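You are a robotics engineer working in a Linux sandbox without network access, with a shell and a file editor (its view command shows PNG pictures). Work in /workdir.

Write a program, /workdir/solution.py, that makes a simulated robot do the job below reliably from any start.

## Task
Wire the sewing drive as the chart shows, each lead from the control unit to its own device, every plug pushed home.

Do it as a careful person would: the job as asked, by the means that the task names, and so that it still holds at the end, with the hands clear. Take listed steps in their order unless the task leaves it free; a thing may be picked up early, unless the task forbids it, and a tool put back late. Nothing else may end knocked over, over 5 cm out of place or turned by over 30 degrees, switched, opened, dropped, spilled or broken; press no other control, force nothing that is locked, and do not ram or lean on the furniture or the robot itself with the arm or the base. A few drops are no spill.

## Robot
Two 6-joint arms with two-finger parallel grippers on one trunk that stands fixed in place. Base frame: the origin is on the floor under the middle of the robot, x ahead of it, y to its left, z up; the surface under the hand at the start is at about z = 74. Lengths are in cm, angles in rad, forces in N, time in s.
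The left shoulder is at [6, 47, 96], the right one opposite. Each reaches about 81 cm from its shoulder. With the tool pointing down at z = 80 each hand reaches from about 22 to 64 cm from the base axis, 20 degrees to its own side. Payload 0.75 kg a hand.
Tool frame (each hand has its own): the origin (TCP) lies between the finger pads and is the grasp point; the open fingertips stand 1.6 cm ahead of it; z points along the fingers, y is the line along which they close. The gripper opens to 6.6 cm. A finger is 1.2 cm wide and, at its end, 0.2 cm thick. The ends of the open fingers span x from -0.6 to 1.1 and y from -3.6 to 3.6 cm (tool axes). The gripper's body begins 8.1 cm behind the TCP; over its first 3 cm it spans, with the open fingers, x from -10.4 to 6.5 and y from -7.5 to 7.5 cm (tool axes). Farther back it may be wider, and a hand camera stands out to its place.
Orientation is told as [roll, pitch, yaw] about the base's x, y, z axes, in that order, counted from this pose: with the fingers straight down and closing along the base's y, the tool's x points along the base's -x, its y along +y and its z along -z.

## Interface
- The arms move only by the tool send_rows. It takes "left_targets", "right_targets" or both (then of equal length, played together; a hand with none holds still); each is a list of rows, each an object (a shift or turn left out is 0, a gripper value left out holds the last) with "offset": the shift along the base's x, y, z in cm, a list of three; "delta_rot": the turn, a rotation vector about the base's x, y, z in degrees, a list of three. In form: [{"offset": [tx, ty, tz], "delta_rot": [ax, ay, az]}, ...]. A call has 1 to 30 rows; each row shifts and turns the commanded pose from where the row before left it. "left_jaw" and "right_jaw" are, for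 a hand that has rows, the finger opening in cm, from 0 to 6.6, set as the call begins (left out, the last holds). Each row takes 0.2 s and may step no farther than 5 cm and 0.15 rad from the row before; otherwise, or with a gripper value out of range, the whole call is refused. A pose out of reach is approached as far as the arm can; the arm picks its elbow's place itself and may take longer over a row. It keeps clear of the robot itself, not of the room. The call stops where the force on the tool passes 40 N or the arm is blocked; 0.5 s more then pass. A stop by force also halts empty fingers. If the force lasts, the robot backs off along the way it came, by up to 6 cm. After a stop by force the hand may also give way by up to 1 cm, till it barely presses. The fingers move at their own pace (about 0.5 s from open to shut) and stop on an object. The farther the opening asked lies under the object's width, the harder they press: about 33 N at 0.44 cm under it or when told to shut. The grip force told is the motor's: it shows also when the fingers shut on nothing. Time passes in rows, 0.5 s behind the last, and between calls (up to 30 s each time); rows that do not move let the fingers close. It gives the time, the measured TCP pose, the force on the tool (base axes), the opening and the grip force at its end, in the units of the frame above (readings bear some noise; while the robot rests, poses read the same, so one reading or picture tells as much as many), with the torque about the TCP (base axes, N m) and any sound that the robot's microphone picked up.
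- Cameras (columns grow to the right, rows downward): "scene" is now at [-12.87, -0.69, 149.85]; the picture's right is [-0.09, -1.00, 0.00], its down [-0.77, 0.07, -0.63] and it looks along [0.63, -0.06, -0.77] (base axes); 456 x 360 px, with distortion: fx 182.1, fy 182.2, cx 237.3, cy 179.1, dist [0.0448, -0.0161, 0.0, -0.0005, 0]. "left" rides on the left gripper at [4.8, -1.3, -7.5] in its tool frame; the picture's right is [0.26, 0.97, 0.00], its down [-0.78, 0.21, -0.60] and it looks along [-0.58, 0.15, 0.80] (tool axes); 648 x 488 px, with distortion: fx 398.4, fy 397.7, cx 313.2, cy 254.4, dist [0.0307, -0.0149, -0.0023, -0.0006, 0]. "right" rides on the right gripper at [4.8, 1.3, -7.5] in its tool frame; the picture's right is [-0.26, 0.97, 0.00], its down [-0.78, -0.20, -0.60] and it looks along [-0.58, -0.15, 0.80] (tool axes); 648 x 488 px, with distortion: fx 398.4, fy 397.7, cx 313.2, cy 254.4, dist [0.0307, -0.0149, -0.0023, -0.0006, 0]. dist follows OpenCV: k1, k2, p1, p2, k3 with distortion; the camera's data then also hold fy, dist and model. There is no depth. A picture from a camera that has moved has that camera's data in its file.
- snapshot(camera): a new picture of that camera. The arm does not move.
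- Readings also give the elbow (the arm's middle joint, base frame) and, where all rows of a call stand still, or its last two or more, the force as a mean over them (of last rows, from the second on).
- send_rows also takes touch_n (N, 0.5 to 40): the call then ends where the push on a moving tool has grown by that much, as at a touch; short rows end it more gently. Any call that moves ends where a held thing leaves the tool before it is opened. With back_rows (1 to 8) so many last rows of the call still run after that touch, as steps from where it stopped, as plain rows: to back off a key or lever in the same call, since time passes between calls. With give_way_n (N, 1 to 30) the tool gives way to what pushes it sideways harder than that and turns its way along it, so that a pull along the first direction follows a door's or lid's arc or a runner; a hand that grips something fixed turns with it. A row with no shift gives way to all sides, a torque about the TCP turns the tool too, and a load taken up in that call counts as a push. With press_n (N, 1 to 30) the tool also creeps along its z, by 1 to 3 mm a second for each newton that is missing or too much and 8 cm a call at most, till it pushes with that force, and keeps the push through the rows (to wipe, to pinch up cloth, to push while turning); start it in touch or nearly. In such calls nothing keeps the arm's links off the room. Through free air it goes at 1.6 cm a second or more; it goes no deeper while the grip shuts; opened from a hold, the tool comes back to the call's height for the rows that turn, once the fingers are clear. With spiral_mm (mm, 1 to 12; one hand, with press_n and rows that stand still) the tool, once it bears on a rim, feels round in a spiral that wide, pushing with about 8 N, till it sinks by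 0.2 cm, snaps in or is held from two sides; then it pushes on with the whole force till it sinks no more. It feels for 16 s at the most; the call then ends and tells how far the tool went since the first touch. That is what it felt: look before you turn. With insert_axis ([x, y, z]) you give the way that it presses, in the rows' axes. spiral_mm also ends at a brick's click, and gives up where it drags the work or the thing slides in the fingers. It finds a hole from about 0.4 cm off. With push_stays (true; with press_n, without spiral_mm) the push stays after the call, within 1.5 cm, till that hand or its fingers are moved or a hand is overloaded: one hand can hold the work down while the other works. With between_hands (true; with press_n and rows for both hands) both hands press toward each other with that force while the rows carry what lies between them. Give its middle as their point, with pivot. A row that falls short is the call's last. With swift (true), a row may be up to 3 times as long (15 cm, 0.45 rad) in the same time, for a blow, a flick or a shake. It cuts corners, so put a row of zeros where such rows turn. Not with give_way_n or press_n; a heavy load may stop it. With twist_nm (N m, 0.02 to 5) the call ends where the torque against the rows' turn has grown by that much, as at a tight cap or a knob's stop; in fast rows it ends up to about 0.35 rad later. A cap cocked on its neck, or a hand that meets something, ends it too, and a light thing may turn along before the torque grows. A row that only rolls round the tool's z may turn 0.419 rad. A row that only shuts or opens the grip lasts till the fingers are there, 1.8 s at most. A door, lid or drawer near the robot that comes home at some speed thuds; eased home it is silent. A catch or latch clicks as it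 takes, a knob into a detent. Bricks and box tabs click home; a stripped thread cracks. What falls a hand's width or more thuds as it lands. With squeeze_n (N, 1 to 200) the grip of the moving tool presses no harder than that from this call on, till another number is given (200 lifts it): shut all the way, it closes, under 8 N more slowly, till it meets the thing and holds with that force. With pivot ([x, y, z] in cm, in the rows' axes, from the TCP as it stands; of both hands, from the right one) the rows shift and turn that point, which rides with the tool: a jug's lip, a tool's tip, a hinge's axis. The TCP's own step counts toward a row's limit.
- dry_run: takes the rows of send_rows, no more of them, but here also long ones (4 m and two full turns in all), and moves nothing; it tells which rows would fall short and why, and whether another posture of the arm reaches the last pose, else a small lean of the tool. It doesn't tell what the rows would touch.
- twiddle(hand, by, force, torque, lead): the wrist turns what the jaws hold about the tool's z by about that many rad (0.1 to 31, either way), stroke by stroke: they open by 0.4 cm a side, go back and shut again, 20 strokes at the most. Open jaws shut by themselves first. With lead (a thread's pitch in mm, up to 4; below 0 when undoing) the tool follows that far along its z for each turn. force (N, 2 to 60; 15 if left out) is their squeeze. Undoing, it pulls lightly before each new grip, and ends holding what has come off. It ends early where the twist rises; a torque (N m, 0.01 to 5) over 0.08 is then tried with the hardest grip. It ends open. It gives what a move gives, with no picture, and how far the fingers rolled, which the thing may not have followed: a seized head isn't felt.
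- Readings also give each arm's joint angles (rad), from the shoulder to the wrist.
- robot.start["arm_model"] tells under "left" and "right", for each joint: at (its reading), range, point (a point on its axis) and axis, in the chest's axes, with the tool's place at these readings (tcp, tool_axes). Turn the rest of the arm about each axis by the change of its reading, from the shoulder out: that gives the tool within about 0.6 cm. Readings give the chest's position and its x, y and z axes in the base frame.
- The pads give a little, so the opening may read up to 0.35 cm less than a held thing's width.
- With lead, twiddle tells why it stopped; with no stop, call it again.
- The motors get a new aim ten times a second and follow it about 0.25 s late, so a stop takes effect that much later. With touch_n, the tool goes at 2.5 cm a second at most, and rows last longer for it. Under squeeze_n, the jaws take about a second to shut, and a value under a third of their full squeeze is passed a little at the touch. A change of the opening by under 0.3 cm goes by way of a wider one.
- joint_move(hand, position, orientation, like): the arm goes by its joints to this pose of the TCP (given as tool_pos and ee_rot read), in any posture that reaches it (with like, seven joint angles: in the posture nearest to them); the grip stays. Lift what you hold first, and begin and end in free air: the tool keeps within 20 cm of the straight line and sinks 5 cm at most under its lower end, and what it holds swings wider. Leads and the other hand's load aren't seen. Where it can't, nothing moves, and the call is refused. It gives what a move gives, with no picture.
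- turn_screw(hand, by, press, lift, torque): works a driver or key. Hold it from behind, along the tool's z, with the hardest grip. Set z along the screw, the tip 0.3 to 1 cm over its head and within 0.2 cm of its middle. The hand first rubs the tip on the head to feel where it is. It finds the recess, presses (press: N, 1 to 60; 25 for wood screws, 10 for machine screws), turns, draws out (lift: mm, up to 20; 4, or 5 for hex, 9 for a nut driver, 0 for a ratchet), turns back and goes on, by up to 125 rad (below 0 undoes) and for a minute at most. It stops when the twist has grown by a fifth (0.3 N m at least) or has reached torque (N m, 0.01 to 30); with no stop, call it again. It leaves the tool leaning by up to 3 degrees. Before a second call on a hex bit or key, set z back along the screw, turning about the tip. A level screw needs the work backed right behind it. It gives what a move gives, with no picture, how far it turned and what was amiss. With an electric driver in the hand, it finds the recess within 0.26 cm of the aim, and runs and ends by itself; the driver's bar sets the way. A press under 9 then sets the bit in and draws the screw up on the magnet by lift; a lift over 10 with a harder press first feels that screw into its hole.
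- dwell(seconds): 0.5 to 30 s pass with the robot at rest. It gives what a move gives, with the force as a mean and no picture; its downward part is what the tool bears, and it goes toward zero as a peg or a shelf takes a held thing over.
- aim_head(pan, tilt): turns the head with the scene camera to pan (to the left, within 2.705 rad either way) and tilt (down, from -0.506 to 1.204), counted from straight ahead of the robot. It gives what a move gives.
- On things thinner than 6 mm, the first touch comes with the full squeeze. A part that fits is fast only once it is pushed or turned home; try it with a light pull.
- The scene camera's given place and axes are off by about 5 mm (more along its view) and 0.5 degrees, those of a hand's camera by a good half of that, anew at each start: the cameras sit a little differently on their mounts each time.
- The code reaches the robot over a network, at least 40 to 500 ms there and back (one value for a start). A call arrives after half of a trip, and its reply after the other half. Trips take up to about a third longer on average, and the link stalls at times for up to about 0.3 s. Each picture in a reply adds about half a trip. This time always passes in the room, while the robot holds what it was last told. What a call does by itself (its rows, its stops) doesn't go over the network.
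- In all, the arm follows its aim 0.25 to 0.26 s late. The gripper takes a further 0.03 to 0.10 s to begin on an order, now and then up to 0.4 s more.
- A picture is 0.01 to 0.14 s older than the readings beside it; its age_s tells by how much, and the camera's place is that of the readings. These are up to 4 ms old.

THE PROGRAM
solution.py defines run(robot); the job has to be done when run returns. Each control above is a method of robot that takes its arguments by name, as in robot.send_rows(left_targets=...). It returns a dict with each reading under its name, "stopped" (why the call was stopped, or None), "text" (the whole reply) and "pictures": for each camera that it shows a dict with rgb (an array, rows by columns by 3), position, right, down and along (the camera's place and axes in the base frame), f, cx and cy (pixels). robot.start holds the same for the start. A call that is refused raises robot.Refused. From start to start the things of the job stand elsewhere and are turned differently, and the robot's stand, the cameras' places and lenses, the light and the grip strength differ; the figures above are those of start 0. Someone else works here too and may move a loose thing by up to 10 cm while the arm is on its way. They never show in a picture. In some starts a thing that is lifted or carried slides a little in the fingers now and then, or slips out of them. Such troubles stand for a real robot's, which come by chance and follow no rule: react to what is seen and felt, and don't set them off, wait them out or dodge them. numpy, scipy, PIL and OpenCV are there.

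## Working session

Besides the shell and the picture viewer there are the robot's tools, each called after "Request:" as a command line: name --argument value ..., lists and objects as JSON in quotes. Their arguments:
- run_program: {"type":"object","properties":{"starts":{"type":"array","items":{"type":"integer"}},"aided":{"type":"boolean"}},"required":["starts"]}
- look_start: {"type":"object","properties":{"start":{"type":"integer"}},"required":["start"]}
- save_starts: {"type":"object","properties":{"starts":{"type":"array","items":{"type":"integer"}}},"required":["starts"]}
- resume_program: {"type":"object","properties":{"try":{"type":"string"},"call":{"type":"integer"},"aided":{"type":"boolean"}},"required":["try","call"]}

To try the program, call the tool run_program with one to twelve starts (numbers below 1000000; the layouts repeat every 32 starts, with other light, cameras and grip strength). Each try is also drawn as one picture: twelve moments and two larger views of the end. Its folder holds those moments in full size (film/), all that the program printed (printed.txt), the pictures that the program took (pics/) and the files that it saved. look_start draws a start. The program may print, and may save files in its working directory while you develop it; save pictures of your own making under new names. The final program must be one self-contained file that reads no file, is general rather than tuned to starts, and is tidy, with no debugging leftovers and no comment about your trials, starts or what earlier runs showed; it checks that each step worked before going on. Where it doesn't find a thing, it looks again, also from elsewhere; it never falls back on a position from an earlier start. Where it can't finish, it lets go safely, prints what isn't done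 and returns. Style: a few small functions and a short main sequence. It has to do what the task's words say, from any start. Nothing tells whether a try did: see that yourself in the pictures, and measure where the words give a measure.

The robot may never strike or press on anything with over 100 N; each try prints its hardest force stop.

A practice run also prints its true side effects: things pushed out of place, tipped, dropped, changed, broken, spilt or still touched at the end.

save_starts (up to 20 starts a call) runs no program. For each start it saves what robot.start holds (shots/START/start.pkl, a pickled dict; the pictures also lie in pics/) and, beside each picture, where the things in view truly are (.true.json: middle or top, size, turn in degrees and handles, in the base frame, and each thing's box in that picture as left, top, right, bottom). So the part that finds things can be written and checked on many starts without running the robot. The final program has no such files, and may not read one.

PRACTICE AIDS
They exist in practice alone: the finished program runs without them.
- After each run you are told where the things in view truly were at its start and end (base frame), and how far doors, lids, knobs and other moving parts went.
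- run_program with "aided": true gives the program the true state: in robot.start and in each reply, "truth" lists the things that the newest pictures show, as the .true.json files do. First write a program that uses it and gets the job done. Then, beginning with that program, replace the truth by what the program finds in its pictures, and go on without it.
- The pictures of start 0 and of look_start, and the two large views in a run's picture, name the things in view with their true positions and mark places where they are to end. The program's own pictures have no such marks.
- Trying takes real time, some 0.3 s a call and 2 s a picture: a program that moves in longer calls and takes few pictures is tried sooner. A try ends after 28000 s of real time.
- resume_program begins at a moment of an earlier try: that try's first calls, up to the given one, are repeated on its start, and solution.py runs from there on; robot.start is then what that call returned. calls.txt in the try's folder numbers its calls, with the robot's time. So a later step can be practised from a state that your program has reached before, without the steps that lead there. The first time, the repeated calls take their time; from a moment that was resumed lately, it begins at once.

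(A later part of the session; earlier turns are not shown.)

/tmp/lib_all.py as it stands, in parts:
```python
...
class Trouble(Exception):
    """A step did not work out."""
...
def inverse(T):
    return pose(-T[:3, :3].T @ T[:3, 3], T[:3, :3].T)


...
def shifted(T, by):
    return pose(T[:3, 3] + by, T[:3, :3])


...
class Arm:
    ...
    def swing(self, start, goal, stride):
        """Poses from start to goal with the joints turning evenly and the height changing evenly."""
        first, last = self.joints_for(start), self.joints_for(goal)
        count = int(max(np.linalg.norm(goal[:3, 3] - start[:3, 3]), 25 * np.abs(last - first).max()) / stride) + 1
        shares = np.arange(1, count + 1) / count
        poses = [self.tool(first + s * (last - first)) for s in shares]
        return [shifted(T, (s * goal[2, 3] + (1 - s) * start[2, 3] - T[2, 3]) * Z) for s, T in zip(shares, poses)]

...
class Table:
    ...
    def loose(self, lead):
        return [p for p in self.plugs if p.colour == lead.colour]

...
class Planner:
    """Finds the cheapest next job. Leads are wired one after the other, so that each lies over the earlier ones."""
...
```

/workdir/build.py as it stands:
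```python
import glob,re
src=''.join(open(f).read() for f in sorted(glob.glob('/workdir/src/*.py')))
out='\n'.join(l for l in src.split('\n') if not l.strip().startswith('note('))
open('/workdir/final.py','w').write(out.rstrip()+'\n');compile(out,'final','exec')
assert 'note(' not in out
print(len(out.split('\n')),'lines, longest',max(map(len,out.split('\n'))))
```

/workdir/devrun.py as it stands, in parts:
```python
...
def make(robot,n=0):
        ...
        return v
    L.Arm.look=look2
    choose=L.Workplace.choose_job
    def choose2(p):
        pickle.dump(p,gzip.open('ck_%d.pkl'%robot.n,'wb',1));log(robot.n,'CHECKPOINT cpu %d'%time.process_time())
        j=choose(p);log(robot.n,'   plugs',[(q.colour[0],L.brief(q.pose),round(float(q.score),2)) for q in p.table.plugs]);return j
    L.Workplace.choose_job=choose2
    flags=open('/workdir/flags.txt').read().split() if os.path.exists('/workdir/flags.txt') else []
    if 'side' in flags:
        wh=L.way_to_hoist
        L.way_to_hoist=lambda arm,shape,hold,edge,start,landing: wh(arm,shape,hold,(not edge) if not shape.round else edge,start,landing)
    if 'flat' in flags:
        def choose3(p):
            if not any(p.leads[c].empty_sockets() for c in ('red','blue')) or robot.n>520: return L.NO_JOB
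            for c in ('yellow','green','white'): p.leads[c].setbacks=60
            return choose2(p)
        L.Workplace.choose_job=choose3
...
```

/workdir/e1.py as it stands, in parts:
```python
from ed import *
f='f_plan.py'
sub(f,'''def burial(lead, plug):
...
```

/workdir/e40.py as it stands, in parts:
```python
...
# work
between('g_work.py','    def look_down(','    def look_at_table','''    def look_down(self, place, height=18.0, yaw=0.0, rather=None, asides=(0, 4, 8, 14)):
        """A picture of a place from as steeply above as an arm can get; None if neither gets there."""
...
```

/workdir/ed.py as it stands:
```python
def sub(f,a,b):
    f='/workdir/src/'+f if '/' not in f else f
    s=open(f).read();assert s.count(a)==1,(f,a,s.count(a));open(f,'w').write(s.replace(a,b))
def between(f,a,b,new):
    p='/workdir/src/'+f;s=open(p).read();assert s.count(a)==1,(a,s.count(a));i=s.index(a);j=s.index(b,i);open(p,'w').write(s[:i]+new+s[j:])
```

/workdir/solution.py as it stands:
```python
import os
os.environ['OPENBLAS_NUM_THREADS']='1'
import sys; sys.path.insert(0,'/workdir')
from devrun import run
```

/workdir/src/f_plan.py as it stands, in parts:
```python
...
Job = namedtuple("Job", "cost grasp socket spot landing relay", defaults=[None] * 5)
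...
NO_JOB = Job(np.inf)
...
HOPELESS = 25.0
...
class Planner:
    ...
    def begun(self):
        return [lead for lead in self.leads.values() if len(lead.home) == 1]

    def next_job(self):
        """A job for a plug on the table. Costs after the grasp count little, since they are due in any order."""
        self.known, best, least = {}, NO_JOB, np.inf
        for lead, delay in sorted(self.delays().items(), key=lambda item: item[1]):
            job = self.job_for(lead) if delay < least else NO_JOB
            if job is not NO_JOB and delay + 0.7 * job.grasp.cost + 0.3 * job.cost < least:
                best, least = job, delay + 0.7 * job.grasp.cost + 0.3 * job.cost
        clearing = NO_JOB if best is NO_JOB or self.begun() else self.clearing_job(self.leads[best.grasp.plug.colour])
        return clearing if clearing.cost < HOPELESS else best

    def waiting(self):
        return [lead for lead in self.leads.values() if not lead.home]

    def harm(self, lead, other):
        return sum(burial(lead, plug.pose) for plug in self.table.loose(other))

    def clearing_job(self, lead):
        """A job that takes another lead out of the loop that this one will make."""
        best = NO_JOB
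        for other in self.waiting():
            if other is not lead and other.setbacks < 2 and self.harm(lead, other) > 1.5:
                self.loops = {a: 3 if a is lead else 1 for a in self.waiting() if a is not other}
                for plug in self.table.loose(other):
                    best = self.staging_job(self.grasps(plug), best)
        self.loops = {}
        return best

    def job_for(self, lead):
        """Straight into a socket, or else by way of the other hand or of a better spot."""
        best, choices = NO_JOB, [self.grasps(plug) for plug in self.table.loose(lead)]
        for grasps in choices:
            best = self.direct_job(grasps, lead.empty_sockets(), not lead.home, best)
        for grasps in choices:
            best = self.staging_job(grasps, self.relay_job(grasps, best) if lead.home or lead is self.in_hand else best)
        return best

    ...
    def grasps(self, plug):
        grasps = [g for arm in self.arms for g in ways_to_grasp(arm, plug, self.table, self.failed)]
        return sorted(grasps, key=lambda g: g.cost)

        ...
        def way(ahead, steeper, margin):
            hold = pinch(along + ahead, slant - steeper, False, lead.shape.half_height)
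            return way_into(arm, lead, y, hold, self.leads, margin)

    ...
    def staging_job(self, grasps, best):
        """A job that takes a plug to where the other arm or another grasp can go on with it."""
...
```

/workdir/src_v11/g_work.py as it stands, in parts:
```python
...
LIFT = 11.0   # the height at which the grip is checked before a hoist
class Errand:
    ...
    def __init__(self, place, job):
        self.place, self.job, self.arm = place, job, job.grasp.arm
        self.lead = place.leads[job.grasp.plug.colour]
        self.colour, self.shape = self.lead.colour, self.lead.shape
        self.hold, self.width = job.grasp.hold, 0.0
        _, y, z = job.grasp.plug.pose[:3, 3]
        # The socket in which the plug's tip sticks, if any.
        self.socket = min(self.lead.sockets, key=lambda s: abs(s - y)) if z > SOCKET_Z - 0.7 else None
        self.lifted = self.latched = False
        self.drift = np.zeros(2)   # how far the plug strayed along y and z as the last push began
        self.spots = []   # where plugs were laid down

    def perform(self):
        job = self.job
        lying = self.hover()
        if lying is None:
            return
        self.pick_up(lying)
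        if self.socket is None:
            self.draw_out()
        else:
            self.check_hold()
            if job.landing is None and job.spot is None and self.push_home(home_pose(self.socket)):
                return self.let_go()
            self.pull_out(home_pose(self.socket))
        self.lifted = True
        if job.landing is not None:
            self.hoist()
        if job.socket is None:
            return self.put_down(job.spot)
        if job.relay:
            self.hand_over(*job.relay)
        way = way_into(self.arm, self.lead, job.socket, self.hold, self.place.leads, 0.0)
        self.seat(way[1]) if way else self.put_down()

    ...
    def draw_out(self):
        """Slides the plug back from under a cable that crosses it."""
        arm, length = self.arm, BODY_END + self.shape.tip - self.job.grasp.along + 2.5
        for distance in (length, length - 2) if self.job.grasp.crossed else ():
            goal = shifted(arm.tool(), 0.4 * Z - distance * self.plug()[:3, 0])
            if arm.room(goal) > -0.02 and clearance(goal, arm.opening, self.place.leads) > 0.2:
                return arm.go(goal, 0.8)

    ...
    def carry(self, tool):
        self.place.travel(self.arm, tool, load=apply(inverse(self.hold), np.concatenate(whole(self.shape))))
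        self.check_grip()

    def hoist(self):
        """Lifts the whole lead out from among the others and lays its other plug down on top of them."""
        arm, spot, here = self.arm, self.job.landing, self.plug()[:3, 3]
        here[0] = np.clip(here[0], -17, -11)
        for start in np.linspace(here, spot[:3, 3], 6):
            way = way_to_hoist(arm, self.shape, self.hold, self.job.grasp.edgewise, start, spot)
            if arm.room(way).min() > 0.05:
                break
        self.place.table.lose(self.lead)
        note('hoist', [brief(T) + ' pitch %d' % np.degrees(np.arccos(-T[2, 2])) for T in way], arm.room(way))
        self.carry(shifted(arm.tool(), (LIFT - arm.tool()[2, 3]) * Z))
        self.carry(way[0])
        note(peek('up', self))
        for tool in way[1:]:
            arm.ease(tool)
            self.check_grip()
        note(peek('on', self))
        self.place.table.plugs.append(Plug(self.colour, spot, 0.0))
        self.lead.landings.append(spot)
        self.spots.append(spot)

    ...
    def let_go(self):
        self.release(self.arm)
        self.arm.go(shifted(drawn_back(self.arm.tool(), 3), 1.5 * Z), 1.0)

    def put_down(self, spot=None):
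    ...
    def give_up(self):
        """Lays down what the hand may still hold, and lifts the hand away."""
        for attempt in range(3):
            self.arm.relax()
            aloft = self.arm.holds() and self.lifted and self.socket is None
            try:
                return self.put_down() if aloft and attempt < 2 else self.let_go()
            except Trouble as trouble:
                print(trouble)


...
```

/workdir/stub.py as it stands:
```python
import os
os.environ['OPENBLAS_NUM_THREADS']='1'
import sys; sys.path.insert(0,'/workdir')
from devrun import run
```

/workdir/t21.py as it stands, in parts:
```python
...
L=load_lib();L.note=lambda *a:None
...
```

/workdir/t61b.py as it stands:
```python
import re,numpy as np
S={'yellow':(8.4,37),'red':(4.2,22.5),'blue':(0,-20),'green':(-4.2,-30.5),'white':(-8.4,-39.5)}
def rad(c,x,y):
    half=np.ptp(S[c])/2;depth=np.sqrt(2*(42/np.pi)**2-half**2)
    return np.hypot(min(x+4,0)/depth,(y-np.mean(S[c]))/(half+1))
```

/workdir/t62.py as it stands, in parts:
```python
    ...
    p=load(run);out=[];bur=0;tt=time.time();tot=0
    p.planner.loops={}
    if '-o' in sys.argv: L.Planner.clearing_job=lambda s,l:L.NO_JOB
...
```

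```bash
cd /workdir; sed -i "s/^    p.planner.loops={}/    p.planner.loops={}\n    if verbose and not hasattr(L,'cj'):\n        L.cj=L.Planner.clearing_job\n        def cj(s,l):\n            j=L.cj(s,l);j is L.NO_JOB or print('      clear for',l.colour,j.grasp.plug.colour,'%.1f g%.1f'%(j.cost,j.grasp.cost),j.grasp.backward,brief(j.spot),brief(j.landing),'harm %.1f'%s.harm(l,s.leads[j.grasp.plug.colour]));return j\n        L.Planner.clearing_job=cj/" t62.py; python t62.py -v 029_start68 029_start79 030_start75 029_start72| cut -c1-130
```

```text
      clear for red blue 28.1 g0.1 False (-18.0 -11.9 y-30) (-17.0 22.0 y88) harm 6.1
  1s r red 9.5 g0.1 a-0.1 p20 (-10.6 -9.7 y80) spot (-13.5 -5.9 y0) land (-14.5 -38.0 y-91) r 9.00
      clear for red blue 28.3 g0.1 False (-18.0 -11.9 y-30) (-17.0 22.0 y88) harm 6.1
  1s l red 1.1 g0.6 a-0.6 p10 (-13.5 -5.9 y0) to 22.5 land (-10.0 2.0 y-92) r 9.00
  0s l red 0.1 g0.1 a-0.1 p20 (-10.0 2.0 y-92) to 4.2 r 9.00
  2s l green 15.0 g0.1 a-0.1 p20 (-9.7 47.7 y100) spot (-16.5 -9.9 y0) land (-10.0 10.0 y100) r 3.40
  1s r green 13.3 g8.7 a-0.1 p40 (-16.5 -9.9 y0) to -4.2 land (-17.0 -36.0 y-75) r 9.00
  0s r green 0.3 g0.1 a-0.1 p20 (-17.0 -36.0 y-75) to -30.5 r 9.00
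      clear for white yellow 12.6 g1.7 False (-12.0 0.1 y29) (-17.0 -32.0 y-70) harm 8.2
  2s r yellow 12.6 g1.7 a0.3 p28 (-7.8 -42.6 y-69) spot (-12.0 0.1 y29) land (-17.0 -32.0 y-70) r 1.81
      clear for yellow blue 32.5 g4.4 False (-13.5 -13.9 y-30) (-14.5 12.0 y92) harm 6.1
  1s l yellow 1.0 g0.1 a-0.1 p20 (-12.0 0.1 y29) to 8.4 land (-10.0 42.0 y91) r 9.00
  0s l yellow 0.6 g0.1 a-0.1 p20 (-10.0 42.0 y91) to 37.0 r 9.00
  1s r white 3.2 g0.9 a-0.1 p28 (-19.6 0.5 y59) to -8.4 land (-17.0 -40.0 y-75) r 1.58
  0s r white 0.5 g0.1 a-0.1 p28 (-17.0 -40.0 y-75) to -39.5 r 9.00
  0s l blue 22.6 g4.2 a0.3 p40 (-13.2 19.7 y-69) to 0.0 land (-10.0 28.0 y63) r 0.77
  0s l blue 12.9 g0.1 a-0.1 p-20 (-10.0 28.0 y63) spot (-18.0 -5.9 y119) r 9.00
  0s r blue 0.4 g0.4 a-0.6 p20 (-18.0 -5.9 y119) to -20.0 r 9.00
029_start68 14 buried 1 cost 93 9s r R R g G8 G y Y Y W W B!4 b B 
      clear for yellow green 11.2 g0.1 False (-18.0 4.3 y-59) (-14.5 38.0 y84) harm 3.0
  2s l green 11.2 g0.1 a-0.1 p20 (-14.5 39.8 y90) spot (-18.0 4.3 y-59) land (-14.5 38.0 y84) r 9.00
  1s r yellow 13.0 g0.1 a-0.1 p28 (-9.3 -35.5 y-69) to 8.4 land (-17.0 -24.0 y-75) r 9.00
  0s r yellow 13.0 g1.4 a-0.1 p29 (-17.0 -24.0 y-75) spot (-12.0 24.3 y90) r 9.00
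  0s l yellow 1.1 g0.9 a-0.1 p20 (-12.0 24.3 y90) to 37.0 r 9.00
      clear for white red 33.0 g7.0 False (-9.0 14.3 y59) (-12.0 -6.0 y-98) harm 11.6
  2s r white 1.6 g0.9 a-0.6 p10 (-14.5 4.4 y70) to -8.4 land (-17.0 -38.0 y-105) r 1.47
  0s r white 0.6 g0.1 a-0.1 p20 (-17.0 -38.0 y-105) to -39.5 r 9.00
      clear for red blue 12.1 g2.1 False (-12.0 0.3 y-59) (-10.0 26.0 y85) harm 3.8
  1s l blue 12.1 g2.1 a-0.1 p28 (-19.5 12.9 y-109) spot (-12.0 0.3 y-59) land (-10.0 26.0 y85) r 1.40
      clear for blue red 31.2 g7.3 False (-9.0 4.3 y119) (-19.0 -20.0 y-83) harm 12.2
  1s r blue 2.1 g1.6 a-0.9 p0 (-12.0 0.3 y-59) to -20.0 land (-10.0 0.0 y92) r 9.00
  0s r blue 0.1 g0.1 a-0.1 p20 (-10.0 0.0 y92) to 0.0 r 9.00
  1s r red 24.2 g7.3 a-2.4 p10 (-6.0 -9.9 y90) spot (-10.5 16.3 y29) land (-14.5 -8.0 y-99) r 0.12
  0s l red 8.0 g0.4 a-0.6 p20 (-10.5 16.3 y29) to 22.5 land (-14.5 8.0 y-82) r 9.00
  0s r red 0.8 g0.6 a-0.6 p10 (-14.5 8.0 y-82) to 4.2 r 9.00
  0s r green 1.7 g0.1 a-0.1 p20 (-18.0 4.3 y-59) to -4.2 land (-17.0 -36.0 y-104) r 1.23
  0s r green 0.6 g0.1 a-0.1 p20 (-17.0 -36.0 y-104) to -30.5 r 9.00
029_start79 14 buried 1 cost 89 9s g Y y Y W W b B B r!7 R R G G 
      clear for yellow blue 24.5 g1.1 False (-18.0 -8.0 y0) (-17.0 12.0 y87) harm 1.9
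  2s l blue 24.5 g1.1 a0.3 p20 (-10.9 8.1 y-109) spot (-18.0 -8.0 y0) land (-17.0 12.0 y87) r 9.00
      clear for red blue 23.7 g0.1 False (-18.0 -6.0 y90) (-12.0 -34.0 y-106) harm 2.0
  2s r blue 23.7 g0.1 a-0.1 p20 (-18.0 -8.0 y0) spot (-18.0 -6.0 y90) land (-12.0 -34.0 y-106) r 9.00
  1s r red 9.9 g0.1 a-0.1 p20 (-20.5 -19.5 y100) spot (-16.5 0.0 y29) land (-17.0 -30.0 y-90) r 9.00
  0s l red 1.8 g0.1 a-0.1 p20 (-16.5 0.0 y29) to 4.2 land (-12.0 26.0 y97) r 9.00
  0s l red 1.3 g0.6 a-0.6 p10 (-12.0 26.0 y97) to 22.5 r 9.00
  1s r yellow 11.4 g1.7 a-0.1 p0 (-6.0 -22.0 y-109) spot (-13.5 -10.0 y-30) land (-14.5 -42.0 y-91) r 3.49
  0s l yellow 1.2 g0.1 a-0.1 p20 (-13.5 -10.0 y-30) to 8.4 land (-10.0 42.0 y91) r 9.00
  0s l yellow 0.6 g0.1 a-0.1 p20 (-10.0 42.0 y91) to 37.0 r 9.00
  2s l white 13.8 g1.7 a-0.1 p-14 (-8.2 0.3 y119) spot (-13.5 -6.0 y29) land (-10.0 26.0 y83) r 1.31
  1s r white 2.9 g0.1 a-0.1 p28 (-13.5 -6.0 y29) to -8.4 land (-17.0 -40.0 y-75) r 9.00
  0s r white 0.5 g0.1 a-0.1 p28 (-17.0 -40.0 y-75) to -39.5 r 9.00
  2s l green 16.0 g0.1 a-0.1 p20 (-19.3 36.8 y80) to -4.2 land (-10.0 28.0 y91) r 1.54
  0s l green 12.4 g0.1 a-0.1 p20 (-10.0 28.0 y91) spot (-18.0 0.0 y90) r 9.00
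  0s r green 0.3 g0.1 a-0.1 p28 (-18.0 0.0 y90) to -30.5 r 9.00
  0s r blue 13.3 g0.4 a-0.6 p20 (-18.0 -6.0 y90) to -20.0 land (-19.0 -6.0 y96) r 1.31
  0s l blue 4.7 g2.1 a-0.6 p10 (-19.0 -6.0 y96) to 0.0 r 9.00
030_start75 16 buried 0 cost 138 12s b b r R R y Y Y w W W G g G B B 
      clear for blue red 11.0 g0.1 False (-12.0 4.9 y29) (-19.0 -26.0 y-74) harm 5.3
  2s r red 11.0 g0.1 a-0.1 p28 (-10.5 -9.6 y80) spot (-12.0 4.9 y29) land (-19.0 -26.0 y-74) r 9.00
      clear for blue yellow 13.3 g0.3 False (-12.0 0.9 y0) (-14.5 -32.0 y-94) harm 6.1
  1s r yellow 13.3 g0.3 a-0.1 p28 (-9.6 -22.9 y-60) spot (-12.0 0.9 y0) land (-14.5 -32.0 y-94) r 9.00
  2s l green 12.7 g0.1 a-0.1 p28 (-13.3 43.8 y100) spot (-13.5 -11.1 y-30) land (-14.5 22.0 y91) r 9.00
  1s r green 3.8 g0.1 a-0.1 p28 (-13.5 -11.1 y-30) to -4.2 land (-10.0 -38.0 y-91) r 9.00
  0s r green 0.3 g0.1 a-0.1 p20 (-10.0 -38.0 y-91) to -30.5 r 9.00
  1s l blue 21.3 g2.0 a0.3 p35 (-6.4 12.0 y-90) to 0.0 land (-17.0 30.0 y104) r 2.08
  0s l blue 12.7 g1.4 a-0.1 p29 (-17.0 30.0 y104) spot (-12.0 -11.1 y-90) r 9.00
  0s r blue 4.0 g4.0 a-0.6 p10 (-12.0 -11.1 y-90) to -20.0 r 9.00
  1s l yellow 3.0 g2.3 a-0.1 p20 (-12.0 0.9 y0) to 8.4 land (-17.0 32.0 y80) r 1.11
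  0s l yellow 0.6 g0.1 a-0.1 p20 (-17.0 32.0 y80) to 37.0 r 9.00
      clear for red white 14.0 g2.6 False (-12.0 -13.1 y-59) (-19.0 6.0 y81) harm 2.1
  2s l white 14.0 g2.6 a-0.1 p28 (-20.2 14.0 y109) spot (-12.0 -13.1 y-59) land (-19.0 6.0 y81) r 1.43
  1s r white 1.8 g0.1 a-0.1 p20 (-12.0 -13.1 y-59) to -8.4 land (-14.5 -38.0 y-71) r 9.00
  0s r white 0.7 g0.1 a-0.1 p28 (-14.5 -38.0 y-71) to -39.5 r 9.00
  0s l red 2.0 g0.3 a-0.1 p35 (-12.0 4.9 y29) to 4.2 land (-10.0 24.0 y92) r 1.33
  0s l red 0.7 g0.6 a-0.6 p10 (-10.0 24.0 y92) to 22.5 r 9.00
029_start72 15 buried 0 cost 101 11s r y g G G B b B Y Y w W W R R 
```

```bash
cd /workdir; cat > e2.py <<'E'
from ed import *
f='f_plan.py'
sub(f,'''        clearing = NO_JOB if best is NO_JOB or self.begun() else self.clearing_job(self.leads[best.grasp.plug.colour])
        return clearing if clearing.cost < HOPELESS else best
''','''        return best if best is NO_JOB or self.begun() else self.clearing_job(self.leads[best.grasp.plug.colour]) or best
''')
between(f,'    def clearing_job(self, lead):','    def job_for(self, lead):','''    def clearing_job(self, lead):
        """A job that takes another lead out of the loop that this one will make; None if none is worth its cost."""
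        harms = {other: self.harm(lead, other) for other in self.waiting() if other is not lead and other.setbacks < 2}
        for other in sorted(harms, key=harms.get, reverse=True):
            best = Job(20 + 1.5 * harms[other])
            self.loops = {a: 3 if a is lead else 1 for a in self.waiting() if a is not other}
            for plug in self.table.loose(other) if harms[other] > 1.5 else ():
                best = self.staging_job(self.grasps(plug), best)
            self.loops = {}
            if best.grasp:
                return best
        return None

''')
f='g_work.py'
sub(f,'''        self.spots = []   # where plugs were laid down
''','''        self.spots = []   # where plugs were laid down
        self.way_back = None   # the spot that the plug was taken from, while its lead is not yet free of the others
''')
sub(f,'''        self.carry(shifted(arm.tool(), (LIFT - arm.tool()[2, 3]) * Z))
        self.carry(way[0])
''','''        self.lift_free(way[0])
''')
sub(f,'''    def hoist(self):
''','''    def lift_free(self, top):
        """Lifts the plug by stages, and stops where its lead takes a finished one along."""
        arm = self.arm
        low = shifted(arm.tool(), (LIFT - arm.tool()[2, 3]) * Z)
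        rise = arm.swing(low, top, 2.0)
        for tool in (low, rise[len(rise) // 5], rise[len(rise) * 2 // 5]):
            self.carry(tool)
            if arm.popped:
                raise Trouble(f"the {self.colour} lead has caught another")
        self.way_back = None
        self.carry(top)

    def hoist(self):
''')
sub(f,'''        if self.socket is None:
            self.draw_out()
''','''        if self.socket is None:
            self.draw_out()
            self.way_back = None if job.landing is None else self.arm.tool() @ inverse(job.grasp.hold)
''')
sub(f,"return self.put_down() if aloft and attempt < 2 else self.let_go()","return self.put_down(self.way_back) if aloft and attempt < 2 else self.let_go()")
E
python e2.py; grep -n "way_back" src/g_work.py; sed -n '/def put_down/,/def seat/p' src/g_work.py; ./rng.sh 035_start147 540 552 200; ./rng.sh 035_start179 435 450 200
```

```text
229:        self.way_back = None   # the spot that the plug was taken from, while its lead is not yet free of the others
239:            self.way_back = None if job.landing is None else self.arm.tool() @ inverse(job.grasp.hold)
356:        self.way_back = None
507:                return self.put_down(self.way_back) if aloft and attempt < 2 else self.let_go()
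    def put_down(self, spot=None):
        spot = self.place.planner.refuge(self.job.grasp, self.plug()) if spot is None else spot
        note('put down', brief(spot))
        goal = way_down(spot, self.job.grasp)
        if apart(spot, self.plug()) > 2:
            self.carry(shifted(goal, 1.5 * Z))
        else:
            self.arm.go(shifted(self.arm.tool(), 0.6 * Z))
        self.arm.go(goal, 0.8)
        self.let_go()
        self.spots.append(spot)

    def seat(self, roll):
540    look right True (-19.0 1.8 16.8 yaw 178) jump [ 0.01  0.03  0.    0.02 -0.06  0.05] rt 713
540    plugs [('y', '(-9.1 -28.5 0.8 yaw -69)', 0.77), ('y', '(-12.7 -30.3 0.8 yaw -60)', 0.55)]
540 JOB right yellow cost 27.7 grasp 10.6 -0.10 pitch 28  lean 0.0   crossed from (-12.7 -30.3 0.8 yaw -60)  spot (-18.0 19.9 0.8 yaw 29) landing (-17.0 0.0 0.8 yaw -87) to None
543    look right False (-12.6 -29.9 4.9 yaw 119) jump [-0.03  0.03 -0.03 -0.09  0.    0.14] rt 718
543 hover fit 0.82 [ 0.01  0.06  0.03  0.16 -0.6   4.61] roll 0 vs truth [-0.03 -0.18  0.08] pitch -0.2 yaw 0.6
547 down [-0.13 -0.11 -0.02  0.25  0.13 -0.07]
548 width 1.37
549 hoist ['(-16.8 -23.8 54.5 yaw 92) pitch 95', '(-16.4 -11.8 54.5 yaw 92) pitch 95', '(-18.3 25.7 31.2 yaw -87) pitch 80'] [0.27 0.59 0.25]
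551    TEXT heard: pop, pop
435    look right True (-12.0 -13.4 17.9 yaw -179) jump [ 0.03  0.   -0.02 -0.01 -0.05  0.01] rt 613
435    plugs [('y', '(-9.1 -28.5 0.8 yaw -60)', 0.81), ('y', '(-12.6 -30.1 0.8 yaw -60)', 0.69), ('r', '(-19.8 -23.7 0.7 yaw 59)', 0.79), ('r', '(-17.8 -25.9 0.7 yaw 70)', 0.76)]
435 JOB right yellow cost 26.3 grasp 7.4 -0.95 pitch 35  lean 0.0    from (-9.1 -28.5 0.8 yaw -60)  spot False landing (-19.0 -6.0 0.8 yaw -96) to 8.40
437    look right False (-9.9 -27.0 4.9 yaw 119) jump [-0.06  0.05 -0.06 -0.19  0.04  0.05] rt 617
437 propped 0.67 [0.67 0.59 0.66 0.67]
437 hover fit 0.67 [-0.05  0.08  0.04 -0.07 -0.41 -4.47] roll 0 vs truth [-0.1  -0.18  0.09] pitch -0.3 yaw 1.5
441 down [ 0.07  0.08  0.03  0.02 -0.12 -0.02]
442 width 1.36
442 hoist ['(-10.9 -27.7 53.3 yaw 83) pitch 95', '(-20.3 -17.8 53.3 yaw 83) pitch 95', '(-16.3 19.3 30.1 yaw -96) pitch 80'] [0.35 0.45 0.54]
444    TEXT stopped in row 10 (right hand): the force on the tool passed its limit at 40 N (the readings are from after the stop); the commanded pose is now the measured one
444 TROUBLE the right arm fell short: stopped in row 10 (right hand): the force on the tool passed its limit at 40 N (the readings are from after the stop); the commanded pose is now the measured one
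445 put down (-13.5 -40.0 0.8 yaw -90)
447 put down (-15.0 -38.5 0.8 yaw -90)
448    TEXT stopped in row 6 (right hand): the force on the tool passed its limit at 40 N (the readings are from after the stop); the commanded pose is now the measured one
```

```bash
cd /workdir; python - <<'E'
from ed import *
sub('/workdir/devrun.py',"    if 'side' in flags:","    if 'noclear' in flags: L.Planner.clearing_job=lambda s,l:None\n    if 'side' in flags:")
E
cat flags.txt; python build.py; cmp stub.py solution.py; python t62.py 029_start68 029_start79 030_start75 029_start72 034_start51
```

```text
1984 lines, longest 120
029_start68 14 buried 0 cost 100 12s b r R R y Y Y W W B B g G G 
029_start79 15 buried 1 cost 127 10s g Y y Y r7 b B B w7 W W R! R G G 
030_start75 15 buried 1 cost 117 12s y Y8 Y w W W r R R G g G B!5 b B 
029_start72 15 buried 0 cost 101 12s y r g G G B b B Y Y w W6 W R R 
034_start51 14 buried 0 cost 98 7s y W W g G G b B B Y Y R r R 
cat: flags.txt: No such file or directory
```

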